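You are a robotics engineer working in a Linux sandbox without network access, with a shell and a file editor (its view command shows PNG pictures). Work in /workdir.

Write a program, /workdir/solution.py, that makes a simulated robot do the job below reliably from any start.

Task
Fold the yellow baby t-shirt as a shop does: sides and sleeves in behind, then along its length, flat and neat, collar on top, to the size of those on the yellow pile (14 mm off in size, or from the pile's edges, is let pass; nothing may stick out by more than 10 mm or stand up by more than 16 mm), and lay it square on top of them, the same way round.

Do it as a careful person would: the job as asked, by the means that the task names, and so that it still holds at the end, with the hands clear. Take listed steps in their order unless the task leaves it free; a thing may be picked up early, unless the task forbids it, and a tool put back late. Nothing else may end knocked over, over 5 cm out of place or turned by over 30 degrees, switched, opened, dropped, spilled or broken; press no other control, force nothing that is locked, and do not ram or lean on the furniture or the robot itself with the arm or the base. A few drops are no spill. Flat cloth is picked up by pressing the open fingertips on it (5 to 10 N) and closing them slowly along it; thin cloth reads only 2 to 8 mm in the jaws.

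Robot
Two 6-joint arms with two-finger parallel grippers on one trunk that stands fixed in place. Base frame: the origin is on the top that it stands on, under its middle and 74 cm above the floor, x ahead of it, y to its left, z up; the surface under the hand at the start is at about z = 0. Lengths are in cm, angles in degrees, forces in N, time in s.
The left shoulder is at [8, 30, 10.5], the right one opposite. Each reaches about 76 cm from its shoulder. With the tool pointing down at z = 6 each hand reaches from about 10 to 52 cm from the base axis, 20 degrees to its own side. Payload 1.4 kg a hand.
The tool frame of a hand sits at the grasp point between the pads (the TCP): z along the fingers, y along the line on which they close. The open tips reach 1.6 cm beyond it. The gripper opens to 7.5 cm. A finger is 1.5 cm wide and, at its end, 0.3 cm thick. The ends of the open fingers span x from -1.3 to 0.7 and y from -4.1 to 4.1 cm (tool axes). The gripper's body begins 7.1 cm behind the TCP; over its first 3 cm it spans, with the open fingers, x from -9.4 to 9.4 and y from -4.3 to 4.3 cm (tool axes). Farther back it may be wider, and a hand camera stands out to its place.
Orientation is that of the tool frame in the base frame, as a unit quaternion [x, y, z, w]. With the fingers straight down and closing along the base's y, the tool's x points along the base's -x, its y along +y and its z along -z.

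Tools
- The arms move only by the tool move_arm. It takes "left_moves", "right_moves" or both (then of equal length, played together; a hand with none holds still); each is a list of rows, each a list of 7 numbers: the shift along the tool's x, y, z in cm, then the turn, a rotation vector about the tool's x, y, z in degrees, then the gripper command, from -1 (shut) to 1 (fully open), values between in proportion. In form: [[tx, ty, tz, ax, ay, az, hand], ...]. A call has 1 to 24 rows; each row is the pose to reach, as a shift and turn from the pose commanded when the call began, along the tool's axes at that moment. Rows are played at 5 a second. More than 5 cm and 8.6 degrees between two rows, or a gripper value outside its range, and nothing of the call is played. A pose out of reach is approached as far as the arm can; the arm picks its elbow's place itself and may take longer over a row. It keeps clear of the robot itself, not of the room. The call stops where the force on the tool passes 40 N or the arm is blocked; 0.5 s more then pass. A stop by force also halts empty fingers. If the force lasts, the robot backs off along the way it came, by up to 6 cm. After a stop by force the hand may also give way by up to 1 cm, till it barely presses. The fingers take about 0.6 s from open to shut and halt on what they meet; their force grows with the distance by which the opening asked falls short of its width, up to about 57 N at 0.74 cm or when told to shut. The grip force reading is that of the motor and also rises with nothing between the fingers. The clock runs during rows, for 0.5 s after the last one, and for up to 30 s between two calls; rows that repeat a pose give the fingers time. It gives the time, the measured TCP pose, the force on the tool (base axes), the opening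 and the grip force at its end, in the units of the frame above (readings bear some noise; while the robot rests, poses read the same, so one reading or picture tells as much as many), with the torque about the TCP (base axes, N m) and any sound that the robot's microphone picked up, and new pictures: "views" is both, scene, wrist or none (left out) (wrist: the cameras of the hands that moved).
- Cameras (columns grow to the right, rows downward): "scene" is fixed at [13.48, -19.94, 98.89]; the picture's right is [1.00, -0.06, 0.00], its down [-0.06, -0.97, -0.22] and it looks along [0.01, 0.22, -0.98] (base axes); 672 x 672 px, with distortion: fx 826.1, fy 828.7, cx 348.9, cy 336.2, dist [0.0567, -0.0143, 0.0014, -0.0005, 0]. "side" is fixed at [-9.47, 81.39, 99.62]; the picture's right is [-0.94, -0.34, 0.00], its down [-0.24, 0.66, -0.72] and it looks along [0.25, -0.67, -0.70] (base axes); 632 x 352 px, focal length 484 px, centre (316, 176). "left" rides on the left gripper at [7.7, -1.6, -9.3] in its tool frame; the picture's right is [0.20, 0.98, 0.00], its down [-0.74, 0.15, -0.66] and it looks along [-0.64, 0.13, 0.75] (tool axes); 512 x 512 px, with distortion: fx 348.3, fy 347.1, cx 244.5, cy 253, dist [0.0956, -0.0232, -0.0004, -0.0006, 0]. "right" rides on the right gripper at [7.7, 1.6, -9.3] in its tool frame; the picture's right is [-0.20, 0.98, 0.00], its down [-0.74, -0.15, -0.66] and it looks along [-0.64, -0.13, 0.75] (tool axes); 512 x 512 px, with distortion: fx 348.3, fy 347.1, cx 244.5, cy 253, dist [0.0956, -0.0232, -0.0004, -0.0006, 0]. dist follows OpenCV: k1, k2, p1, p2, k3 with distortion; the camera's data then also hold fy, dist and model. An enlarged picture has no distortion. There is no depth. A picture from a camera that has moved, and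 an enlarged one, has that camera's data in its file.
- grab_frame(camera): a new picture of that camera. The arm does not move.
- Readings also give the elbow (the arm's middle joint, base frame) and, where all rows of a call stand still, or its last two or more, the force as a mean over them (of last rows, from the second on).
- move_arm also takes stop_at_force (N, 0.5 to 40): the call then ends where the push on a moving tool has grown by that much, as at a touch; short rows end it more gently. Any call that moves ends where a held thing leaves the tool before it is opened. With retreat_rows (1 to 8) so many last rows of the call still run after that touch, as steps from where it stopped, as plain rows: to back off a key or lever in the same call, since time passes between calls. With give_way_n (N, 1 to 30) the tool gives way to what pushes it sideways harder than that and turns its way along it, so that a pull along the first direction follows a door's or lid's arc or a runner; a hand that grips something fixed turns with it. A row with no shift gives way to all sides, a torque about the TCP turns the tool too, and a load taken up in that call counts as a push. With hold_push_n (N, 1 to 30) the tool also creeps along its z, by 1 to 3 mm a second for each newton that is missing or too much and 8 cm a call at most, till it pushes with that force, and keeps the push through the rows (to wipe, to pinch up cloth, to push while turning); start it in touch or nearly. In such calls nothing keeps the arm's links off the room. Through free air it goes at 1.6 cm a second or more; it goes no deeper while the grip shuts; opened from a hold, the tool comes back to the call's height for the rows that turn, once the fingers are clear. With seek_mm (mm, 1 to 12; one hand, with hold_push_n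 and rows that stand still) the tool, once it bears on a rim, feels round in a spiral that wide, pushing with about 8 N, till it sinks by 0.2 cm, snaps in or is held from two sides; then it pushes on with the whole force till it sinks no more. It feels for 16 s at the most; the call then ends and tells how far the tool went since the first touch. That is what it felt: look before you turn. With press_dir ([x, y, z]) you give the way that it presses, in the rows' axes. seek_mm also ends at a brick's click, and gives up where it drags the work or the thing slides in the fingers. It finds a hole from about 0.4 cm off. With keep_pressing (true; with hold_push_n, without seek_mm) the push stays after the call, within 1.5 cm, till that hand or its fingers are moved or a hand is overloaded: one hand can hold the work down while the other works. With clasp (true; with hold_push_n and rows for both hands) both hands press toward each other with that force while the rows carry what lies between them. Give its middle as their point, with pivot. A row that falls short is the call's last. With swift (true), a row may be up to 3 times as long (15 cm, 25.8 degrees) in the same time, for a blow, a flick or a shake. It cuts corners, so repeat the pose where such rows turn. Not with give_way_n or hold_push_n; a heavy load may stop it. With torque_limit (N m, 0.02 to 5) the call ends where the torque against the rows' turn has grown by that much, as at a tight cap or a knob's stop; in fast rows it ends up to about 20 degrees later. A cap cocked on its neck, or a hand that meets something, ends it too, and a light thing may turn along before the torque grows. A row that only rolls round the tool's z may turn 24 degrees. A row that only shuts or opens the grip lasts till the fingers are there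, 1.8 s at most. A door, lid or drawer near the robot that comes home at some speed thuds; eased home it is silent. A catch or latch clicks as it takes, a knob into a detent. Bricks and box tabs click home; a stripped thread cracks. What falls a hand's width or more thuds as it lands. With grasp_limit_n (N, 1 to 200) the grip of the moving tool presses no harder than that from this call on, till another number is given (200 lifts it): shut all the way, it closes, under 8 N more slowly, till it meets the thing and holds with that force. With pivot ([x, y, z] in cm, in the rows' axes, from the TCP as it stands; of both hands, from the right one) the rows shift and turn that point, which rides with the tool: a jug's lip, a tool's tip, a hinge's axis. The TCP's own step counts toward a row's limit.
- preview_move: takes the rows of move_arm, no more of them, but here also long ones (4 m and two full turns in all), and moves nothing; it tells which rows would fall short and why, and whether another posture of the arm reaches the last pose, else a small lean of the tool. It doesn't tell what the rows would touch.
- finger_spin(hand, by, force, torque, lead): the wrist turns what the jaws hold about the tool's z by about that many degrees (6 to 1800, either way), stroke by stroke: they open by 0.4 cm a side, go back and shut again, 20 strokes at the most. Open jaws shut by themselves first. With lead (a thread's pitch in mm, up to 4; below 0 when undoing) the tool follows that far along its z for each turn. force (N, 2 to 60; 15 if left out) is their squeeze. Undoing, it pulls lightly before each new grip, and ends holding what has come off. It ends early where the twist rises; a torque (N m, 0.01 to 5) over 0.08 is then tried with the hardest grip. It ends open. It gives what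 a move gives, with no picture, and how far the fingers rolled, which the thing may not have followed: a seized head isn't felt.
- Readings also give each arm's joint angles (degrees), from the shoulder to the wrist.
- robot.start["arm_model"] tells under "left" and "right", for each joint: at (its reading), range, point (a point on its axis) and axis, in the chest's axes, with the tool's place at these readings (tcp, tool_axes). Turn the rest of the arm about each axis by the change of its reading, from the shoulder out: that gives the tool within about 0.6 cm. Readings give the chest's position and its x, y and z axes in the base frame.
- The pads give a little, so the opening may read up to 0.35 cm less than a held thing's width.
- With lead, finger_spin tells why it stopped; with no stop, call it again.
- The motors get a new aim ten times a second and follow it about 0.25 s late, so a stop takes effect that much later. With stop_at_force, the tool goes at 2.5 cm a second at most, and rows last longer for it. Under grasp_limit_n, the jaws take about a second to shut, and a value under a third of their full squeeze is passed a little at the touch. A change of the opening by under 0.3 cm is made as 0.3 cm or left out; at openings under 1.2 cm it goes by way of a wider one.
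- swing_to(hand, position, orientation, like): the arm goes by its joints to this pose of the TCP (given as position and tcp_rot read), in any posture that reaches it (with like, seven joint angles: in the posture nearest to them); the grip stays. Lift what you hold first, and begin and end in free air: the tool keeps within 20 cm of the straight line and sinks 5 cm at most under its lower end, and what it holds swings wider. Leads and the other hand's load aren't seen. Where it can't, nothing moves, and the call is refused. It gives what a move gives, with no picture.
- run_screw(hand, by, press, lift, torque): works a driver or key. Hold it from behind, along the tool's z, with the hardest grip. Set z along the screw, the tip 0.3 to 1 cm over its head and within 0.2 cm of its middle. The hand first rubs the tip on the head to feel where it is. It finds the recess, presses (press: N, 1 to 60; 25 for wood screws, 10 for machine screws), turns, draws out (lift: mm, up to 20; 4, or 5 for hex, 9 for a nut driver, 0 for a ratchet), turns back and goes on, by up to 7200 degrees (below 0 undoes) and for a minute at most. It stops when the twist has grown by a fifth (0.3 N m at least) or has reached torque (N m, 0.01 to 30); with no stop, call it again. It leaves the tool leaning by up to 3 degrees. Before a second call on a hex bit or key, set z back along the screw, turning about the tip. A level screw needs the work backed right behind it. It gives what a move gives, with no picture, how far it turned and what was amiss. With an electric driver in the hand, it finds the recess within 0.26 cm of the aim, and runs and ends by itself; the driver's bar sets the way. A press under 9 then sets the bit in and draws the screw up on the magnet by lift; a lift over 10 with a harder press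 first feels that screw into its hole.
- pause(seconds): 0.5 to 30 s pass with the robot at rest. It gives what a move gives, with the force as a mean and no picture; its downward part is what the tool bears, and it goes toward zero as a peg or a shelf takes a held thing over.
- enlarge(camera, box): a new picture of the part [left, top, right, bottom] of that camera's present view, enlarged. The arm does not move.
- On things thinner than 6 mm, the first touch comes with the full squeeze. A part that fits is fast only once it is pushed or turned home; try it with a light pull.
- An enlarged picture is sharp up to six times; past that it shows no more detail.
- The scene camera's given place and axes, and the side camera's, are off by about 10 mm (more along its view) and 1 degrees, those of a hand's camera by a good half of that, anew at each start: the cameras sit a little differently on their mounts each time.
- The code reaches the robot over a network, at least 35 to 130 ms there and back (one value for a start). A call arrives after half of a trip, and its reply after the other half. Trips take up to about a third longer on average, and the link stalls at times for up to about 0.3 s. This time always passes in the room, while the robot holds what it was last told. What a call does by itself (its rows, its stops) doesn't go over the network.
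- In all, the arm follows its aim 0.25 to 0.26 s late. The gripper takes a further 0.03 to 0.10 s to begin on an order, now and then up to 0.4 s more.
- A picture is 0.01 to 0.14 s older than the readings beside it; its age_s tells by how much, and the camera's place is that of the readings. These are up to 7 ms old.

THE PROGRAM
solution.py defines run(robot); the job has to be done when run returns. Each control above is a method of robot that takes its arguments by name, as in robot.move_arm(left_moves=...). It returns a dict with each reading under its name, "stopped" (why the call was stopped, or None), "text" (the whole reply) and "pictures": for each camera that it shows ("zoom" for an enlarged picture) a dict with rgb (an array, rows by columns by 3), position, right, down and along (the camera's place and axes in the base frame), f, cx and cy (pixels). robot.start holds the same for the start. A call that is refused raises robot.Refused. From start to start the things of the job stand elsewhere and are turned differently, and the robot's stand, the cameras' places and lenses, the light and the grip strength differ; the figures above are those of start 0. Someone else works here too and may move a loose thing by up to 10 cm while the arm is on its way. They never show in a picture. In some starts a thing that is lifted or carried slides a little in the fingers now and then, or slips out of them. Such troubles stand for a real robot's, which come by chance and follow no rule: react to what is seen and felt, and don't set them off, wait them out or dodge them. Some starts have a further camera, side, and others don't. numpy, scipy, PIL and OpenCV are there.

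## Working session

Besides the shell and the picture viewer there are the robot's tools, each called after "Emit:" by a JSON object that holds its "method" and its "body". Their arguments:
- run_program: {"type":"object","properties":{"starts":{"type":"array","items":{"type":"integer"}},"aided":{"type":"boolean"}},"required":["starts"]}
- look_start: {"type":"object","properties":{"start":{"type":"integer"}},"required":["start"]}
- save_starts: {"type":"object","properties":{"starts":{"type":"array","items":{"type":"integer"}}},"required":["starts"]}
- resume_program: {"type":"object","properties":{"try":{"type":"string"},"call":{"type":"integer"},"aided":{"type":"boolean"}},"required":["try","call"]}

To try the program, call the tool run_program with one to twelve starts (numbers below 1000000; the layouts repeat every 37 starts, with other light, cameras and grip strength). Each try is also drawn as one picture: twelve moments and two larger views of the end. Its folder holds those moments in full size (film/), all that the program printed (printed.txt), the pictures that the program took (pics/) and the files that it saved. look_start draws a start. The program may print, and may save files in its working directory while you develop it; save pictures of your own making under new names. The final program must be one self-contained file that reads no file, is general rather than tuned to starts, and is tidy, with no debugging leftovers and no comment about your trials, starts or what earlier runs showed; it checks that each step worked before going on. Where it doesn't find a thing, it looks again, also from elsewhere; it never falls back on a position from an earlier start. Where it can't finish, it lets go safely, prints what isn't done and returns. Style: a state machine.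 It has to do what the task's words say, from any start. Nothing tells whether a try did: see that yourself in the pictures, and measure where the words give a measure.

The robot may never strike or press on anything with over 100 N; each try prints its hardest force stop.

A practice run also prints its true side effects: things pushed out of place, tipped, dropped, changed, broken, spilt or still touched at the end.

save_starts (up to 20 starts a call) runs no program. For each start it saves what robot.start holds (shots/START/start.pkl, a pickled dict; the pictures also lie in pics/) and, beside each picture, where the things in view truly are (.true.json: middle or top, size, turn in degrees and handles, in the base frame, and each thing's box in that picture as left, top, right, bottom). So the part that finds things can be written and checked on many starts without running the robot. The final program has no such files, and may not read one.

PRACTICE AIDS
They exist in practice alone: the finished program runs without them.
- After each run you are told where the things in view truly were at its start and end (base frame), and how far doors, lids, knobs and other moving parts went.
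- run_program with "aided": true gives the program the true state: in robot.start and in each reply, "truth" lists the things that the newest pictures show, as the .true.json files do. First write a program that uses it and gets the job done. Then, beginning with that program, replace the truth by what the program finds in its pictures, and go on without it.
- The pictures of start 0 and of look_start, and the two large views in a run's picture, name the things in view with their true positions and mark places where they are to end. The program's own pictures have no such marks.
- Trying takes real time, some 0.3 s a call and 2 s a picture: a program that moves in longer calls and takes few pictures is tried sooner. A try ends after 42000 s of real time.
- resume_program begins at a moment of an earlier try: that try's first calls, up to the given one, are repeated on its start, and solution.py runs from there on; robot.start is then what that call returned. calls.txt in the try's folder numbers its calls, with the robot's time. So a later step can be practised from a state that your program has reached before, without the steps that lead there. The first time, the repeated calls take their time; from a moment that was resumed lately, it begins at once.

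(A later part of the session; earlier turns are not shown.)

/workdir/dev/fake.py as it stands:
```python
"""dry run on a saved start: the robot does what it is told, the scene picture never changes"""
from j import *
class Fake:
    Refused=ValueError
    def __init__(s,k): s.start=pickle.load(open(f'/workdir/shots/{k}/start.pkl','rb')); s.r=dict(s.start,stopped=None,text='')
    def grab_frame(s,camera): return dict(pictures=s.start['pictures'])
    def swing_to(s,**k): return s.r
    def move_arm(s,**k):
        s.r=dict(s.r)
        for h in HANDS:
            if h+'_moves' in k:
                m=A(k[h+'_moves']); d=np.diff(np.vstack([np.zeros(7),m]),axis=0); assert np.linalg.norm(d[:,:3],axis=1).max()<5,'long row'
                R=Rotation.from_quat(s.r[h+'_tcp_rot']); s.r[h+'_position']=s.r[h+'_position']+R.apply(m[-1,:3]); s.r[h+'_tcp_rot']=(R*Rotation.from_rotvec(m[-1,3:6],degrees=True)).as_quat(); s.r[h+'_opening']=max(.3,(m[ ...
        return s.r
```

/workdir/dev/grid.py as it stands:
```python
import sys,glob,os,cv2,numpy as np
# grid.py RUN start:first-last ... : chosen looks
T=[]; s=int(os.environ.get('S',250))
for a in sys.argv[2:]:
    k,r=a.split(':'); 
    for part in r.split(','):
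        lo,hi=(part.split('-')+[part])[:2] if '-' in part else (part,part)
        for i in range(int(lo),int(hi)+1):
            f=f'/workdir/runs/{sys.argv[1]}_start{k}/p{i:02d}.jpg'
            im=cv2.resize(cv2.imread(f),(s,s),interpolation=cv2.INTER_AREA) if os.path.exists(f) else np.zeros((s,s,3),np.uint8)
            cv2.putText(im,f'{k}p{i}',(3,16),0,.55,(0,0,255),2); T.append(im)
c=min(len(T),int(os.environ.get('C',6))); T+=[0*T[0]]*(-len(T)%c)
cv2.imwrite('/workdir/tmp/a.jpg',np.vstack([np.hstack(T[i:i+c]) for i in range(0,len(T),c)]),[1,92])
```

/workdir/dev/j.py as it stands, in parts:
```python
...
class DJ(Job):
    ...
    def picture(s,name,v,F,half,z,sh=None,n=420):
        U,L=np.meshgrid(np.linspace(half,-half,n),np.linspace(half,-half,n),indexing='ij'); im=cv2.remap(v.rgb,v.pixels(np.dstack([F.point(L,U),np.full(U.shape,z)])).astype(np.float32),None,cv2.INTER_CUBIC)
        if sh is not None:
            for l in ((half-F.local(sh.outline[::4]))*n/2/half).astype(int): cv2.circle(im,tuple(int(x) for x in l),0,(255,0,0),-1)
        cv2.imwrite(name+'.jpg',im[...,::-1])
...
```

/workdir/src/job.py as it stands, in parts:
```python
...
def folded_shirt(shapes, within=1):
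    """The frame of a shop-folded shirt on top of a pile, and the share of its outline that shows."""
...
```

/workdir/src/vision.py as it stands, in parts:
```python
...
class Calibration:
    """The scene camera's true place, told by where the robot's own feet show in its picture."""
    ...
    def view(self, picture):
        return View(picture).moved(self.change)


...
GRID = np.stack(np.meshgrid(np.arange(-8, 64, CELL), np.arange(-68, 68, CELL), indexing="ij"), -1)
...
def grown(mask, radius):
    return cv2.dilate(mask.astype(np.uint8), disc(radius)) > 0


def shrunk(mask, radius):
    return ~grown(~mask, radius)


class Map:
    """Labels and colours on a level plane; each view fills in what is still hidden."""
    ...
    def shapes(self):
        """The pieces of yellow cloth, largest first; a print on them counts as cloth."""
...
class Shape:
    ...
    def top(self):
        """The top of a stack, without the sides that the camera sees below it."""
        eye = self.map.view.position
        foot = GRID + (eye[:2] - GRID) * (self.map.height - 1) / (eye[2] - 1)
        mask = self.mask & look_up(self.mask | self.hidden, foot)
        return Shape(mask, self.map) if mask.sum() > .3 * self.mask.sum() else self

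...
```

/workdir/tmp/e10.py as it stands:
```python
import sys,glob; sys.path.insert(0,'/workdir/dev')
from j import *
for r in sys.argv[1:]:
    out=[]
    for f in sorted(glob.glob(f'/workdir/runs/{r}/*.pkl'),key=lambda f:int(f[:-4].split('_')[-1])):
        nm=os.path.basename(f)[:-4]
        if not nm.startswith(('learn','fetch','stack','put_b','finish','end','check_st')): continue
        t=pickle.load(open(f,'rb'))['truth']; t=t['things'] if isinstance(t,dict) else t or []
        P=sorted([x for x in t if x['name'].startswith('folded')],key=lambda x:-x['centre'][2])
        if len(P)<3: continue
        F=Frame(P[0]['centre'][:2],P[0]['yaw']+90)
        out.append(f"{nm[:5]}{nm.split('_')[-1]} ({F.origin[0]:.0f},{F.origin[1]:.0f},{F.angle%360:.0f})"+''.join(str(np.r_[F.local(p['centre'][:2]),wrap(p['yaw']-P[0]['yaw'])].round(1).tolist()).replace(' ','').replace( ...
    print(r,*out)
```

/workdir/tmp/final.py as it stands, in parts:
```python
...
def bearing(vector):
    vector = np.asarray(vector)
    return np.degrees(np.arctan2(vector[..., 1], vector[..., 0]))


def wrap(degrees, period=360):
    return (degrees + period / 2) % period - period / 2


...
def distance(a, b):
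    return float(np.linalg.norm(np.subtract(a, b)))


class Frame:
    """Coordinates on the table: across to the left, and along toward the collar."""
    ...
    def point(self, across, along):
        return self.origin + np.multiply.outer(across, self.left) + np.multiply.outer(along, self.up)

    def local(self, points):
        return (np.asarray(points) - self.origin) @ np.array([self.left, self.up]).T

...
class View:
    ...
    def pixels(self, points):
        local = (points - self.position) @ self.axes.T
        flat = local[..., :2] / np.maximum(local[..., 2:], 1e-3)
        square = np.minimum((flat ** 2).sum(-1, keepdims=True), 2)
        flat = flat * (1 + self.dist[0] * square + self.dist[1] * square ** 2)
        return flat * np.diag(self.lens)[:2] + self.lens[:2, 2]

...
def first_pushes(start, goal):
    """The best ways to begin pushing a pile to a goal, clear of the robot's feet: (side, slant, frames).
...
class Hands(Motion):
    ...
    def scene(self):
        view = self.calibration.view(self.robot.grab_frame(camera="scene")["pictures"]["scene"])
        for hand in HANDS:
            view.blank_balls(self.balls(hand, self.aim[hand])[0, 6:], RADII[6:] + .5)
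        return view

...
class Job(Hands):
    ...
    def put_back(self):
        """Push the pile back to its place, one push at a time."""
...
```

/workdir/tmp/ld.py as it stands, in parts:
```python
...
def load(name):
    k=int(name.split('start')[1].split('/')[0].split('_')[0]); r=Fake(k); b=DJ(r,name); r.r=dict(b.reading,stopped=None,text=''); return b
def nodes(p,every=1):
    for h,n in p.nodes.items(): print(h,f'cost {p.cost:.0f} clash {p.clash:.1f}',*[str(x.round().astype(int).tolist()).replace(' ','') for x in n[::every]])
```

View /workdir/tmp/a.jpg

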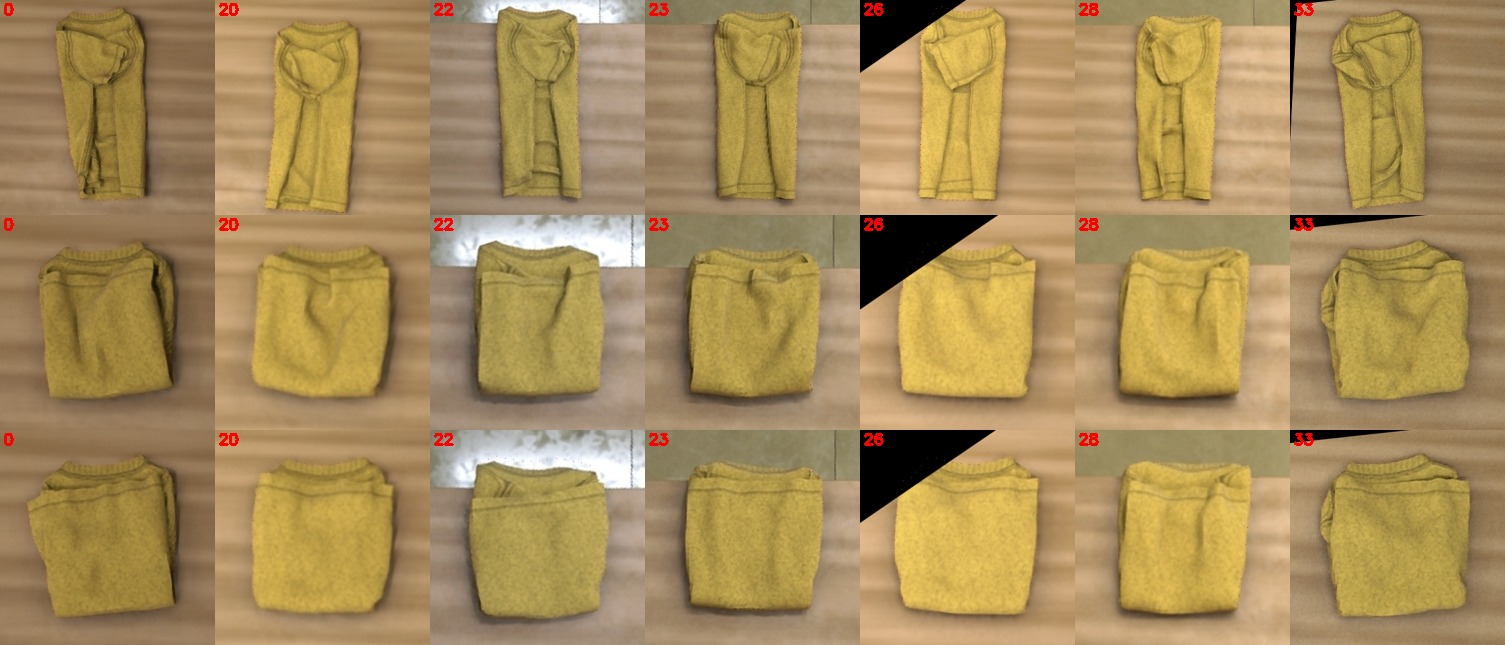

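```bash
cd /workdir; python3 - <<'E'
import cv2,numpy as np,glob
T=[[],[],[]]
for r in ['116_start0','116_start22','116_start28']+[x.split('/')[-1] for x in sorted(glob.glob('runs/115_start*'))]:
    L=open(f'runs/{r}/log.txt').read().split('\n'); S=[(i,int(l.split()[1])) for i,l in enumerate(L) if l.startswith('SHIRT')]
    t=[i for i,l in enumerate(L) if l.startswith('STATE tuck')]
    if not t: continue
    b=[n for i,n in S if i<t[0]][-2:]+[n for i,n in S if i>t[0]][:1]
    for row,n in zip(T,b):
        im=cv2.imread(f'runs/{r}/p{n:02d}.jpg')[45:-55,35:-35]; im=cv2.resize(im,(262,240),interpolation=cv2.INTER_AREA); cv2.putText(im,r[:3]+r[9:]+f'p{n}',(3,14),0,.5,(0,0,255),2); row.append(im)
cv2.imwrite('tmp/a.jpg',np.vstack([np.hstack(t[:6]) for t in T]),[1,92]); print(len(T[0]))
E
for r in runs/11[3-5]_start*; do echo -n "${r:5}: "; grep -E '^NOTE [lr] ' $r/log.txt | awk '{printf "%s%s ",$2,$3}'; echo; done
```

```text
3
113_start17: 
113_start20: l[7.4 l[7.5 r[7.6 
113_start23: l[6.5 l[6.7 r[6.8 
113_start26: 
113_start27: l[8.5 l[13.6 r[0.2 
113_start28: r[8.1 r[7.3 l[7. 
113_start31: l[11. l[9.4 r[7.7 
113_start33: l[7.5 r[7.8 l[7.4 
114_start17: 
114_start20: 
114_start23: 
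114_start26: 
114_start27: 
114_start28: 
114_start33: 
114_start36: 
115_start17: r[6.3 r[6.3 l[6.3 
115_start20: 
115_start23: r[6.6 r[7.4 l[7.4 
115_start26: l[9.2 l[10.2 r[6.9 l[10.2 r[7.3 
115_start27: r[4.8 r[6.3 l[6.8 
115_start28: l[11.4 l[11.1 r[7.2 r[5.7 r[6.5 l[7.5 
115_start33: l[9.9 l[10.6 r[10.6 l[6.1 l[7. r[7.4 
115_start36: r[6.3 r[6.3 l[6.7 
```

View /workdir/tmp/a.jpg

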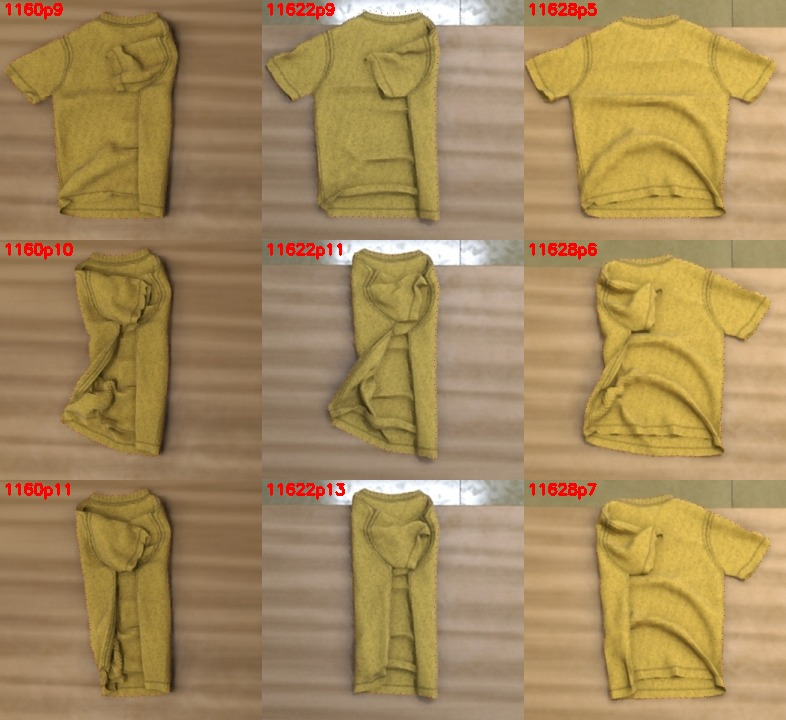

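```bash
cd /workdir; python3 - <<'E'
import cv2,numpy as np,glob,re
T=[]
for r in sorted(glob.glob('runs/11[56]_start*')):
    L=open(f'{r}/log.txt').read().split('\n'); S=[(i,int(l.split()[1])) for i,l in enumerate(L) if l.startswith('SHIRT')]
    t=[i for i,l in enumerate(L) if l.startswith('STATE turn_over')]
    if not t: continue
    p=next((l for l in L[t[0]:] if l.startswith('PINCH')),''); o=re.findall(r"0\.\d+",p)
    fl=[l.split()[1]+l.split('[')[1].split()[0] for l in L if re.match(r'NOTE [lr] \[',l) and float(l.split('[')[1].split()[0])>8.5][:1]
    try: n0=[n for i,n in S if i<t[0]][-1]; n=[n for i,n in S if i>t[0]][0]
    except: continue
    a=cv2.imread(f'{r}/p{n0:02d}.jpg')[70:170,70:-70]; b=cv2.imread(f'{r}/p{n:02d}.jpg')[210:370,70:-70]
    im=np.vstack([a,b]); cv2.putText(im,r[5:8]+'_'+r[14:]+' '+','.join(o)+' '+''.join(fl),(3,114),0,.5,(0,0,255),2); T.append(im)
T+=[0*T[0]]*(-len(T)%5)
cv2.imwrite('tmp/a.jpg',np.vstack([np.hstack(T[i:i+5]) for i in range(0,len(T),5)]),[1,92]); print(len(T))
E
```

```text
20
```

View /workdir/tmp/a.jpg

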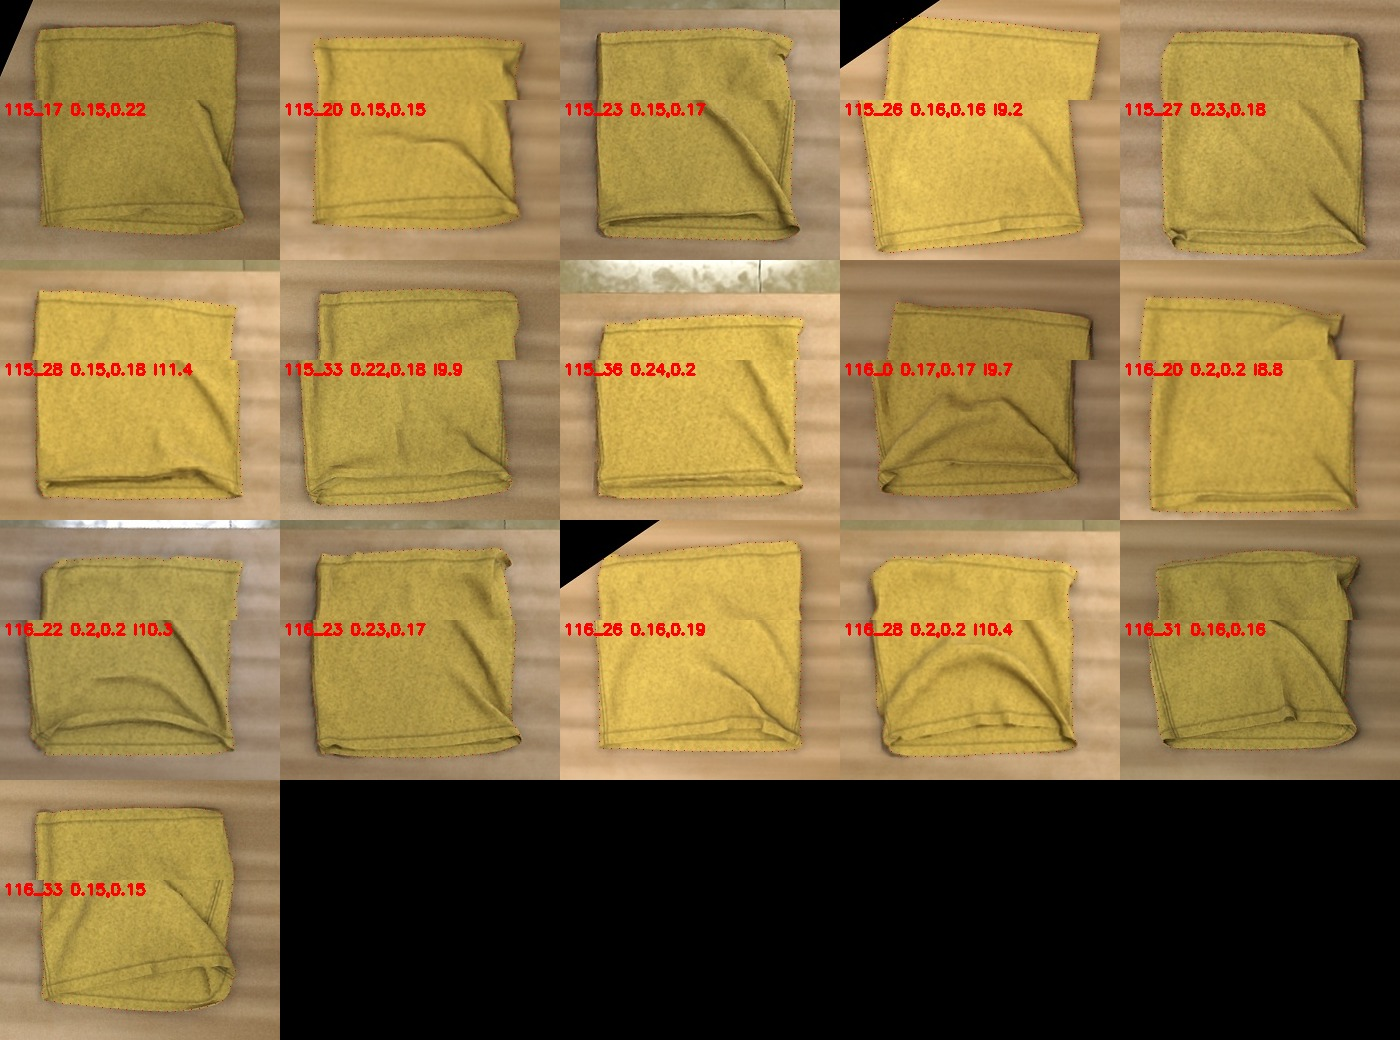

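```bash
cd /workdir; for k in 0 20 26 33 22 23 28; do echo "== $k"; grep -m1 '^PILE' runs/116_start$k/log.txt; awk '/STATE put_back/{f=1} f' runs/116_start$k/log.txt | grep -E '^PILE|^NOTE B|^NOTE end' | head -6 | cut -c1-150; done; ls runs/116_start0/pics | tail -8; cat tmp/ld.py; cat tmp/d4.py
```

```text
== 0
PILE [ 22.4 -26.3] 2 ([22.5, -26.2, 5.0], 1.0)
PILE [ 25.9 -24.3] 8 ([26.2, -24.4, 5.0], 5.0)
NOTE B [1.8 3.1] 5
PILE [ 26.2 -25.5] 12 ([26.4, -25.7, 5.0], 9.0)
NOTE B [1.7 1.7] 8
PILE [ 26.1 -25.6] 12 ([26.4, -25.7, 5.0], 9.0)
NOTE B [-0.7  1.5] 8
== 20
PILE [ 23.5 -17.9] 342 ([23.5, -17.6, 5.0], -19.0)
PILE [ 27.7 -17.6] 344 ([27.6, -16.7, 5.0], -16.0)
NOTE B [1.6 3.9] 2
PILE [ 27.2 -18.9] 347 ([27.1, -18.1, 5.0], -14.0)
NOTE B [1.5 1.5] 6
PILE [ 27.2 -18.8] 346 ([27.1, -18.1, 5.0], -14.0)
NOTE B [-0.9  1.7] 4
== 26
PILE [ 27.6 -26.8] 341 ([27.4, -26.9, 5.0], -21.0)
PILE [ 29.5 -25.4] 340 ([29.1, -25.8, 5.0], -21.0)
NOTE B [1.9 1.3] -1
NOTE end top 9.2 mid [ 0.1 -0.9] neck [-0.1  7.9] c [-7.0,-7.6] [-6.8,7.7] [7.6,5.8] [6.8,-7.9] P [-0.5 -0.4] 2 [-1.3,0.6] [-0.3,1.1]
== 33
PILE [ 31.  -31.3] 332 ([30.9, -31.1, 5.0], -28.0)
PILE [ 32.5 -29.9] 330 ([32.5, -29.6, 5.0], -31.0)
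NOTE B [1.9 0.7] -3
NOTE end top 9.3 mid [-1.3 -0.8] neck [-1.1  8.6] c [-8.9,-7.5] [-7.4,7.8] [6.8,6.4] [5.3,-8.8] P [-1.3 -0.1] 4 [-1.3,0.1] [-0.4,0.3]
== 22
PILE [30.1 31.6] 155 ([30.1, 31.6, 5.0], 155.0)
PILE [28.7 30.6] 157 ([28.3, 31.2, 5.0], 153.0)
NOTE B [1.5 0.8] 2
NOTE end top 9.2 mid [ 0.2 -1.8] neck [0.1 7.2] c [-7.1,-8.7] [-6.3,7.1] [7.7,5.5] [6.9,-9.2] P [-0.4 -1. ] 2 [-0.8,0.3] [0.5,0.7]
== 23
PILE [24.4 32.2] 190 ([24.9, 32.3, 5.0], 190.0)
PILE [23.9 30.5] 182 ([24.8, 30.2, 5.0], 183.0)
NOTE B [1.5 0.8] -8
NOTE end top 9.1 mid [-0.2 -0.5] neck [0.1 8.7] c [6.5,-8.3] [-7.3,-7.8] [-7.1,7.7] [8.2,6.2] P [-1.2  0.6] 7 [0.4,0.6] [0.4,1.2]
== 28
PILE [24.7 26.5] 165 ([25.1, 26.4, 5.0], 165.0)
PILE [24.7 24.5] 162 ([24.8, 24.7, 5.0], 162.0)
NOTE B [ 1.9 -0.5] -4
NOTE end top 9.4 mid [ 0.1 -0.3] neck [-0.2  9.3] c [-6.0,-8.5] [-4.3,9.8] [7.0,8.5] [7.0,-7.8] P [-0.7  0.3] 3 [-1.5,0.5] [-0.5,0.9]
346_scene.json
346_scene.png
350_scene.json
350_scene.png
354_scene.json
354_scene.png
358_scene.json
358_scene.png
import sys; sys.path.insert(0,'/workdir/dev')
from fake import *
class Halt(Exception): pass
def load(name):
    k=int(name.split('start')[1].split('/')[0].split('_')[0]); r=Fake(k); b=DJ(r,name); r.r=dict(b.reading,stopped=None,text=''); return b
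def nodes(p,every=1):
    for h,n in p.nodes.items(): print(h,f'cost {p.cost:.0f} clash {p.clash:.1f}',*[str(x.round().astype(int).tolist()).replace(' ','') for x in n[::every]])
from t7 import *
import t7
b=t7.b; b.find_pile=lambda:setattr(b,"pile_moved",False)
homes=[(22,-26,1),(23,-32,23),(24,-22,330),(31,-23,36),(24,-18,341),(31,-24,326),(30,-31,38),(26,-34,28),(31,-31,332),(24,52,196),(34,40,215),(29,42,154),(19,54,185),(16,50,180),(29,27,148),(18+8,36,203),(25,26,165),(23,45,149),(21,52,173)]
for x,y,a in homes:
    b.home=Frame((x,y),a); b.toward_robot=y>0; b.farthest=55.5+10*(y>0); b.pile=b.stations()[1]; b.pile_top=8; b.stacked=True; b.pile_moved=False; o=[]; t=time.time()
    for k in range(7):
        b.park(); p=b.pile
        try: r=b.put_back()
        except Trouble as e: o.append('!'+str(e)); break
        if r!=b.put_back: break
        o.append(f'{next(iter(b.last.nodes))[0]}({b.pile.origin[0]:.0f},{b.pile.origin[1]:.0f},{b.pile.angle:.0f}){last()[0][5:]}')
    print((x,y,a),*o,f'{time.time()-t:.0f}s')
```

```bash
cd /workdir; cat > tmp/d10.py <<'E'
import sys; sys.path.insert(0,'/workdir/src')
from job import *
for x,y,a,st in [(22.4,-26.3,2,0),(23.5,-17.9,-18,0),(27.6,-26.8,-19,0),(31,-31.3,-28,0),(30.1,31.6,155,1),(24.4,32.2,190,1),(24.7,26.5,165,1),(24,-22,29,0),(24,-22,-30,0)]:
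    S=Frame((17,0),180) if st else Frame((37.5,0),0)
    r=first_pushes(S,Frame((x,y),a))
    for side,slant,F in r[:1]: print((x,y,a),side,round(slant),[(*f.origin.round().astype(int).tolist(),round(f.angle)) for f in F[2::2]])
E
python3 tmp/d10.py; for k in 0 20; do awk '/STATE put_back/{f++} f==1' runs/116_start$k/log.txt | grep -E '^  (plan|#)' | cut -c1-120 | tail -5; done; grep -B3 -A3 TROUBLE runs/116_start20/log.txt | cut -c1-160
```

```text
(22.4, -26.3, 2) 270 -27 [(34, -7, -3), (30, -13, -5), (26, -20, -1), (23, -26, 3)]
(23.5, -17.9, -18) 270 -27 [(35, -5, -6), (31, -9, -13), (27, -14, -15), (24, -18, -18)]
(27.6, -26.8, -19) 270 -10 [(36, -7, -6), (34, -14, -12), (31, -20, -15), (28, -27, -19)]
(31, -31.3, -28) 270 2 [(37, -8, -7), (36, -16, -13), (34, -24, -21), (31, -31, -28)]
(30.1, 31.6, 155) 270 -9 [(19, 8, 172), (22, 16, 165), (26, 24, 160), (30, 32, 155)]
(24.4, 32.2, 190) 270 -11 [(19, 8, 176), (21, 16, 171), (24, 24, 181), (24, 32, 190)]
(24.7, 26.5, 165) 270 -8 [(18, 7, 175), (20, 13, 171), (22, 20, 168), (25, 26, 165)]
(24, -22, 29) 270 -28 [(34, -6, -3), (31, -11, -7), (27, -17, 2), (25, -23, 10)]
(24, -22, -30) 270 -15 [(35, -6, -8), (32, -12, -17), (28, -17, -24), (24, -22, -30)]
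  plan cost=2 clash=-1.6
  #213 t=539 w=4846 |r [ 15.1 -49.9  14. ] d=[ 0.1  0.1 -0. ] [-66.   9. -10.] o=7.45 f=1.0
  plan cost=3 clash=-1.4
  #216 t=554 w=4929 |l [ 25.7 -12.2  13.5] d=[ 0.  -0.1 -0.5] [-87.   3. -46.] o=7.5 f=-3.3
  plan cost=1 clash=-2.0
  #227 t=590 w=4972 |r [ 14.8 -50.   13.9] d=[-0.2 -0.  -0.1] [-36.   9. -10.] o=7.5 f=2.0
  plan cost=3 clash=-2.1
  #230 t=606 w=5073 |l [31.7 -5.5 13.7] d=[ 0.5  0.2 -0.3] [-108.  -13.  -43.] o=7.5 f=-2.4
PILE [ 23.4 -34.4] 342 ([23.4, -34.4, 5.0], -19.0)
  plan cost=3 clash=-2.1
  #145 t=367 w=3064 |r [ 23.4 -34.2   6.2] d=[0. 0. 0.] [-81.   0.   0.] o=7.47 f=1.1
TROUBLE stopped in row 11 (right hand): the force on the tool passed its limit at 40 N (the readings are from after the stop); the commanded pose is now the mea
  #146 t=368 w=3066 |l [15.3 50.3 14.3] d=[0.3 0.3 0.3] [-24.   9.   2.] o=2.52 f=-0.3 |r [ 23.4 -34.2   6.2] d=[-0. -0.  0.] [-81.   0.   0.] o=2.5 f=-0.3
  #147 t=370 w=3068 |r [ 23.4 -34.2   6.9] d=[-0.   0.  -0.2] [-81.   0.   0.] o=2.5 f=-3.3
  #148 t=371 w=3069 |r [ 23.2 -34.2  11. ] d=[-0.2 -0.  -0.1] [-81.   0.   0.] o=2.5 f=-2.4
--
  #183 t=465 w=3485 |l [15.6  6.7  1.9] d=[ 0.4  0.5 -0.1] [-164.    9.  -33.] o=4.5 f=-0.8
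  #184 t=467 w=3525 |l [15.9  6.2  1.5] d=[ 0.7 -0.1  0.7] [-164.    9.  -33.] o=0.35 f=2.9
PINCH calls 8 ('l', 0.35) ('r', 0.82)
TROUBLE the fingers do not get hold of the cloth
  #185 t=473 w=3665 |l [16.   5.8  1.7] d=[ 0.8 -0.4  1. ] [-164.    9.  -33.] o=2.52 f=2.6 |r [15.1 -4.5  0.9] d=[0.2 0.6 0.6] [162.  11.  32.] o=2.52 f=2.1
  #186 t=474 w=3687 |l [15.4  7.7  2.1] d=[0.6 0.1 0.4] [-164.    9.  -33.] o=2.55 f=0.2 |r [14.6 -6.2  1.5] d=[0.2 0.2 0.2] [162.  11.  32.] o=2.52 f=-0.1
  #187 t=475 w=3704 |l [15.   8.   5.6] d=[ 0.2  0.4 -0.1] [-164.    9.  -33.] o=2.55 f=-3.2 |r [14.6 -6.4  5. ] d=[ 0.2 -0.  -0.4] [162.  11.  32.] o=2.52 f=-1
```

```bash
cd /workdir; grep -E '^NOTE (laid|square|end)' runs/116_start33/log.txt | cut -c1-170; awk '/STATE put_back/{f++} f==1' runs/116_start33/log.txt | grep -E '^  (plan|#)' | cut -c1-120 | tail -3; python3 - <<'E'
import sys; sys.path.insert(0,'/workdir/tmp')
from ld import *
for nm in ('116_start33/put_back_223','116_start0/put_back_212'):
    b=load(nm); b.put_back(); nodes(b.last,2)
E
ls runs/116_start33/p2*.jpg; python3 dev/grid.py 116 33:22-25
```

```text
NOTE laid top 10.4 mid [-0.5 -1.2] neck [-1.1  7.3] c [6.4,-8.6] [-7.8,-7.7] [-6.3,7.1] [8.2,4.8] p [0. 0.] 0
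NOTE square top 9.2 mid [ 0.1 -1. ] neck [-0.2  8.4] c [7.1,-8.7] [-7.0,-8.1] [-6.5,7.3] [9.5,5.6] p [0. 0.] 0
NOTE end top 9.3 mid [-1.3 -0.8] neck [-1.1  8.6] c [-8.9,-7.5] [-7.4,7.8] [6.8,6.4] [5.3,-8.8] P [-1.3 -0.1] 4 [-1.3,0.1] [-0.4,0.3]
  #224 t=573 w=5070 |r [ 15.1 -49.9  13.9] d=[ 0.1  0.1 -0.1] [-51.   9. -10.] o=7.47 f=2.9
  plan cost=14 clash=-0.8
  #227 t=589 w=5160 |l [ 38.1 -18.6  13.9] d=[ 0.3  0.4 -0.1] [-117.  -19.  -49.] o=7.51 f=-4.2
right cost 1248 clash 1.7 [15,-50,14,-51,9,-10] [23,-50,14,-55,9,-14] [32,-46,14,-29,9,-18] [40,-38,14,-19,9,-23] [45,-28,15,7,17,-27] [47,-15,15,3,25,-15] [44,0,15,-1,41,-12] [36,13,15,-6,42,0] [36,13,11,24,40,-2] [36,12,7,69,39,-3] [36,11,1,84,23,-3] [37,4,1,95,4,-4] [39,-4,1,85,4,-12] [38,-12,1,76,-3,-11] [37,-20,1,67,-9,-17] [37,-20,2,63,-4,-7] [38,-19,8,63,4,-15] [38,-19,14,63,14,-14]
right cost 5328 clash 9.3 [15,-50,14,-66,9,-10] [24,-50,14,-55,7,-14] [33,-47,14,-45,5,-19] [41,-40,14,-49,12,-23] [47,-29,15,-54,18,-19] [50,-16,15,-58,24,-16] [48,-1,15,-63,39,-12] [41,13,15,-67,37,-1] [41,13,11,-52,36,-2] [41,13,7,-82,27,-4] [41,12,1,-82,11,-4] [39,5,1,-67,3,-4] [35,-1,1,-82,-14,-4] [31,-7,1,-80,-12,-4] [28,-14,1,-90,-8,-4] [26,-14,2,-87,-6,-4] [26,-12,8,-72,2,-12] [26,-12,14,-72,12,-3]
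runs/116_start33/p20.jpg
runs/116_start33/p21.jpg
runs/116_start33/p22.jpg
runs/116_start33/p23.jpg
runs/116_start33/p24.jpg
runs/116_start33/p25.jpg
```

View /workdir/tmp/a.jpg

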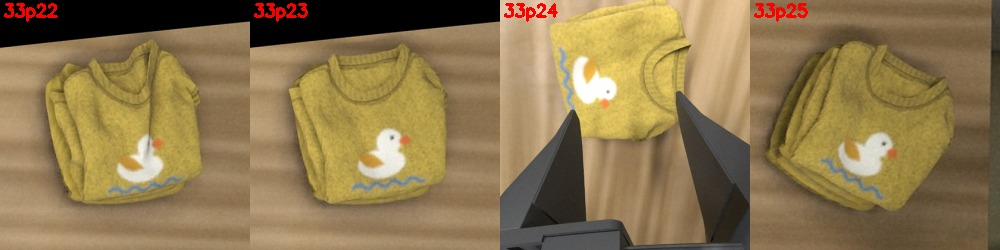

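```bash
cd /workdir; for k in 0 20 22 23 26 28 33; do echo -n "$k: "; awk '/^PILE/{p=$0} /^NOTE V/{v=p" "$0} /^NOTE Q/{q=$0} END{print v, q}' runs/116_start$k/log.txt | tr -s ' ' | cut -c1-170; done; python3 tmp/e10.py runs/116_start33 runs/116_start26 | cut -c1-200 | tail -12
```

```text
0: PILE [36.1 -0.2] 353 ([36.7, -0.2, 5.0], -13.0) NOTE V [ 0.1 -0. ] -0.8 NOTE Q [-10. -9.] [7.9 8.7] [-0.7 -4.5]
20: PILE [37.6 1.2] 0 NOTE V [ 0.7 -0.6] -1.3 NOTE Q [-8.8 -7.9] [7.8 9.7] [ 0.1 -4.3]
22: PILE [17. -0.3] 190 NOTE V [0.2 0.4] 2.3 NOTE Q [-8.2 -9.5] [8. 8.4] [-1.5 -5.3]
23: PILE [17.5 0.2] 175 NOTE V [0.7 0.3] 4.6 NOTE Q [-8.7 -8.6] [7.8 9.4] [-0.9 -3.8]
26: PILE [37.2 -1.2] 7 NOTE V [ 0.3 -0.2] 1.4 NOTE Q [-8.1 -8.2] [8.5 8.8] [ 0.1 -4.9]
28: PILE [17. 0.3] 182 NOTE V [ 0.1 -0.1] 3.8 NOTE Q [-8.5 -8.4] [7.5 9.9] [ 0.2 -3.4]
33: PILE [37.4 -1. ] 9 NOTE V [1.1 0.1] -5.3 NOTE Q [-10. -8.6] [7.6 8.9] [-1. -4.3]
runs/116_start33
runs/116_start26
```

```bash
cd /workdir; grep -n -A28 'def print_frame' src/vision.py | sed -n 7,16p; ls shots | wc -l; cat > tmp/e12.py <<'E'
import sys,pickle,json,glob; sys.path.insert(0,'/workdir/src')
from job import *
def marks(sh):
    red, green, blue = np.log(sh.map.rgb + 4.).transpose(2, 0, 1); m=sh.mask
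    spots = shrunk(m, .4) & (green > np.median(green[m]) - .5)
    pale = spots & (green - blue < .45 * np.median((green - blue)[m]))
    white = shrunk(pale & (green > np.median(green[m]) + .08), .2)
    waves = pale & (green < np.median(green[m]) + .05) & (red - green < .04) & ~grown(white, .6)
    return white,waves
R=[]
if __name__=='__main__':
  for k in range(37):
    st=pickle.load(open(f'shots/{k}/start.pkl','rb')); f=glob.glob(f'shots/{k}/pics/*scene.true.json')[0]; T=json.load(open(f)); T=T['things'] if isinstance(T,dict) else T
    P=[x for x in T if x['name'].startswith('folded') and x['centre'][2]>4]
    if not P: continue
    F=Frame(P[0]['centre'][:2],P[0]['yaw']+90); v=Calibration(st['pictures']['scene']).view(st['pictures']['scene'])
    S=[s for s in Map([v],5.6).shapes() if distance(s.centre,F.origin)<8]
    if not S: continue
    s=S[0].top(); w,b=marks(s); fr,shown=folded_shirt(S)
    if w.sum()<10 or b.sum()<10: continue
    W=GRID[b]; ax=np.linalg.svd(W-W.mean(0),full_matrices=False)[2][0]
    print(k,F.origin.round(),'white',F.local(GRID[w].mean(0)).round(2),w.sum(),'waves',F.local(W.mean(0)).round(2),b.sum(),round(wrap(bearing(ax)-F.angle-90,180),1),'fit',fr and (F.local(fr.origin).round(1),round(wrap(fr.angle-F.angle),1),round(shown,2)))
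E
python3 tmp/e12.py | tr -s ' ' | sed 's/array//; s/np.float64//g'
```

```text
300-        waves = pale & (green < np.median(green[self.mask]) + .05) & (red - green < .04) & ~grown(white, .6)
301-        if white.sum() * CELL ** 2 < .5:
302-            return None
303-        centre = GRID[white].mean(0)
304-        below = GRID[waves].mean(0) if waves.sum() * CELL ** 2 > .3 else self.centre
305-        return Frame(centre, bearing(centre - below))
306-
307-    def straight_run(self, start, step, longest=10):
308-        """How far the outline goes on straight from one of its points."""
309-        points = np.take(self.outline, start + step * np.arange(2, 4 * longest + 1), axis=0, mode="wrap")
40
5 [29. 42.] white [ 0.33 -4.1 ] 293 waves [-0.27 -7.62] 26 -2.4 fit (([0.3, 0.2]), -0.4, (0.39))
10 [29. 27.] white [ 0.6 -4.7] 395 waves [ 0.29 -7.76] 79 -0.8 fit (([ 0.1, -0.2]), 1.4, (1.0))
11 [31. 40.] white [-0.37 -2.29] 42 waves [-1.11 -7.19] 17 -14.8 fit (([0.3, 0.8]), 0.0, (0.67))
12 [ 25. -27.] white [ 0.35 -4.51] 393 waves [-0.73 -7.65] 49 -1.0 fit (([-0.1, 0.3]), 1.3, (0.89))
15 [24. 41.] white [ 0.61 -4.51] 368 waves [-0.47 -7.72] 25 -1.4 fit (([ 0.3, -0.4]), 5.1, (0.39))
17 [ 31. -23.] white [ 0.63 -4.4 ] 370 waves [-0.76 -7.46] 24 0.8 fit (([0.2, 0.6]), 0.6, (1.0))
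20 [ 24. -18.] white [ 0.3 -4.39] 391 waves [ 0.02 -7.52] 15 -1.6 fit (([-0.2, 0. ]), 0.9, (1.0))
21 [25. 31.] white [ 0.53 -4.53] 439 waves [-1.52 -7.56] 29 3.0 fit (([0.1, 0.1]), 1.4, (0.93))
22 [30. 32.] white [ 0.89 -5.07] 300 waves [ 0.08 -7.67] 81 -1.0 fit (([ 0.1, -0.1]), -0.4, (0.54))
26 [ 27. -27.] white [ 0.53 -4.29] 402 waves [ 0.57 -7.45] 24 -2.0 fit (([0.2, 0.2]), 2.4, (1.0))
27 [ 31. -24.] white [ 0.33 -4.52] 411 waves [ 0.63 -7.57] 63 -1.8 fit (([-0.2, 0. ]), 2.5, (0.83))
29 [ 30. -31.] white [ 0.38 -4.22] 341 waves [ 1.65 -7.28] 25 -0.6 fit (([0.1, 0.5]), 1.1, (0.8))
31 [ 30. -24.] white [ 0.55 -4.83] 347 waves [ 0.99 -7.6 ] 90 -2.9 fit (([0.2, 0. ]), 0.9, (0.46))
33 [ 31. -31.] white [ 0.28 -4.48] 413 waves [-2.2 -7.46] 13 4.3 fit (([-0.2, 0.2]), 0.6, (0.91))
```

```bash
cd /workdir; cat > tmp/e13.py <<'E'
import sys; sys.path.insert(0,'/workdir/tmp')
from ld import *
from e12 import marks
import json,glob
def pic(f):
    d=json.load(open(f[:-4]+'.json')); d['rgb']=cv2.imread(f)[...,::-1].copy(); return d
if __name__=='__main__':
  T=[]
  for r in sorted(glob.glob('runs/116_start*')):
    fs=sorted(glob.glob(r+'/stack_*.pkl'),key=lambda f:int(f.split('_')[-1][:-4]))
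    if not fs: continue
    b=load(fs[0][5:-4]); best=None
    for f in sorted(glob.glob(r+'/pics/*_scene.png'))[25:]:
        v=b.calibration.view(pic(f))
        if v.labels[tuple(v.pixels(at(b.pile.point(3,3),5.6)).astype(int)[::-1])]!=CLOTH: continue
        S=[s for s in Map([v],5.6).shapes() if distance(s.centre,b.pile.origin)<14]
        fr,shown=folded_shirt(S)
        if fr and distance(fr.origin,b.pile.origin)<.3: best=(f,v,S[0].top(),fr,shown); break
    if not best: print(r,'none'); continue
    f,v,s,fr,shown=best; w,bl=marks(s); W=GRID[bl]; ax=np.linalg.svd(W-W.mean(0),full_matrices=False)[2][0]
    print(f,'duck',fr.local(GRID[w].mean(0)).round(2),w.sum(),'waves',fr.local(W.mean(0)).round(2),bl.sum(),round(wrap(bearing(ax)-fr.angle-90,180),1),round(shown,2))
    b.picture('tmp/x',v,fr,12,5.6,s,300); im=cv2.imread('tmp/x.jpg')
    for p in FOLDED.points: cv2.circle(im,tuple(((12-p)*12.5).astype(int).tolist()),1,(255,0,0),-1)
    T.append(cv2.resize(im,(215,215),interpolation=cv2.INTER_AREA))
  cv2.imwrite('tmp/a.jpg',np.hstack(T))
E
python3 tmp/e13.py
```

```text
runs/116_start0 none
runs/116_start20/pics/189_scene.png duck [ 0.62 -4.41] 405 waves [ 0.24 -7.53] 12 -2.4 1.0
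runs/116_start22/pics/186_scene.png duck [ 0.84 -4.38] 436 waves [ 1.21 -7.51] 110 -2.3 1.0
runs/116_start23/pics/159_scene.png duck [ 0.8  -4.73] 403 waves [ 1.03 -7.82] 58 -1.1 1.0
runs/116_start26/pics/178_scene.png duck [ 0.69 -4.33] 406 waves [ 0.79 -7.49] 30 -3.3 0.93
runs/116_start28/pics/174_scene.png duck [ 0.53 -4.87] 385 waves [-0.67 -7.93] 10 0.5 1.0
runs/116_start33/pics/204_scene.png duck [ 1.28 -4.35] 395 waves [ 1.23 -7.53] 74 -3.4 1.0
```

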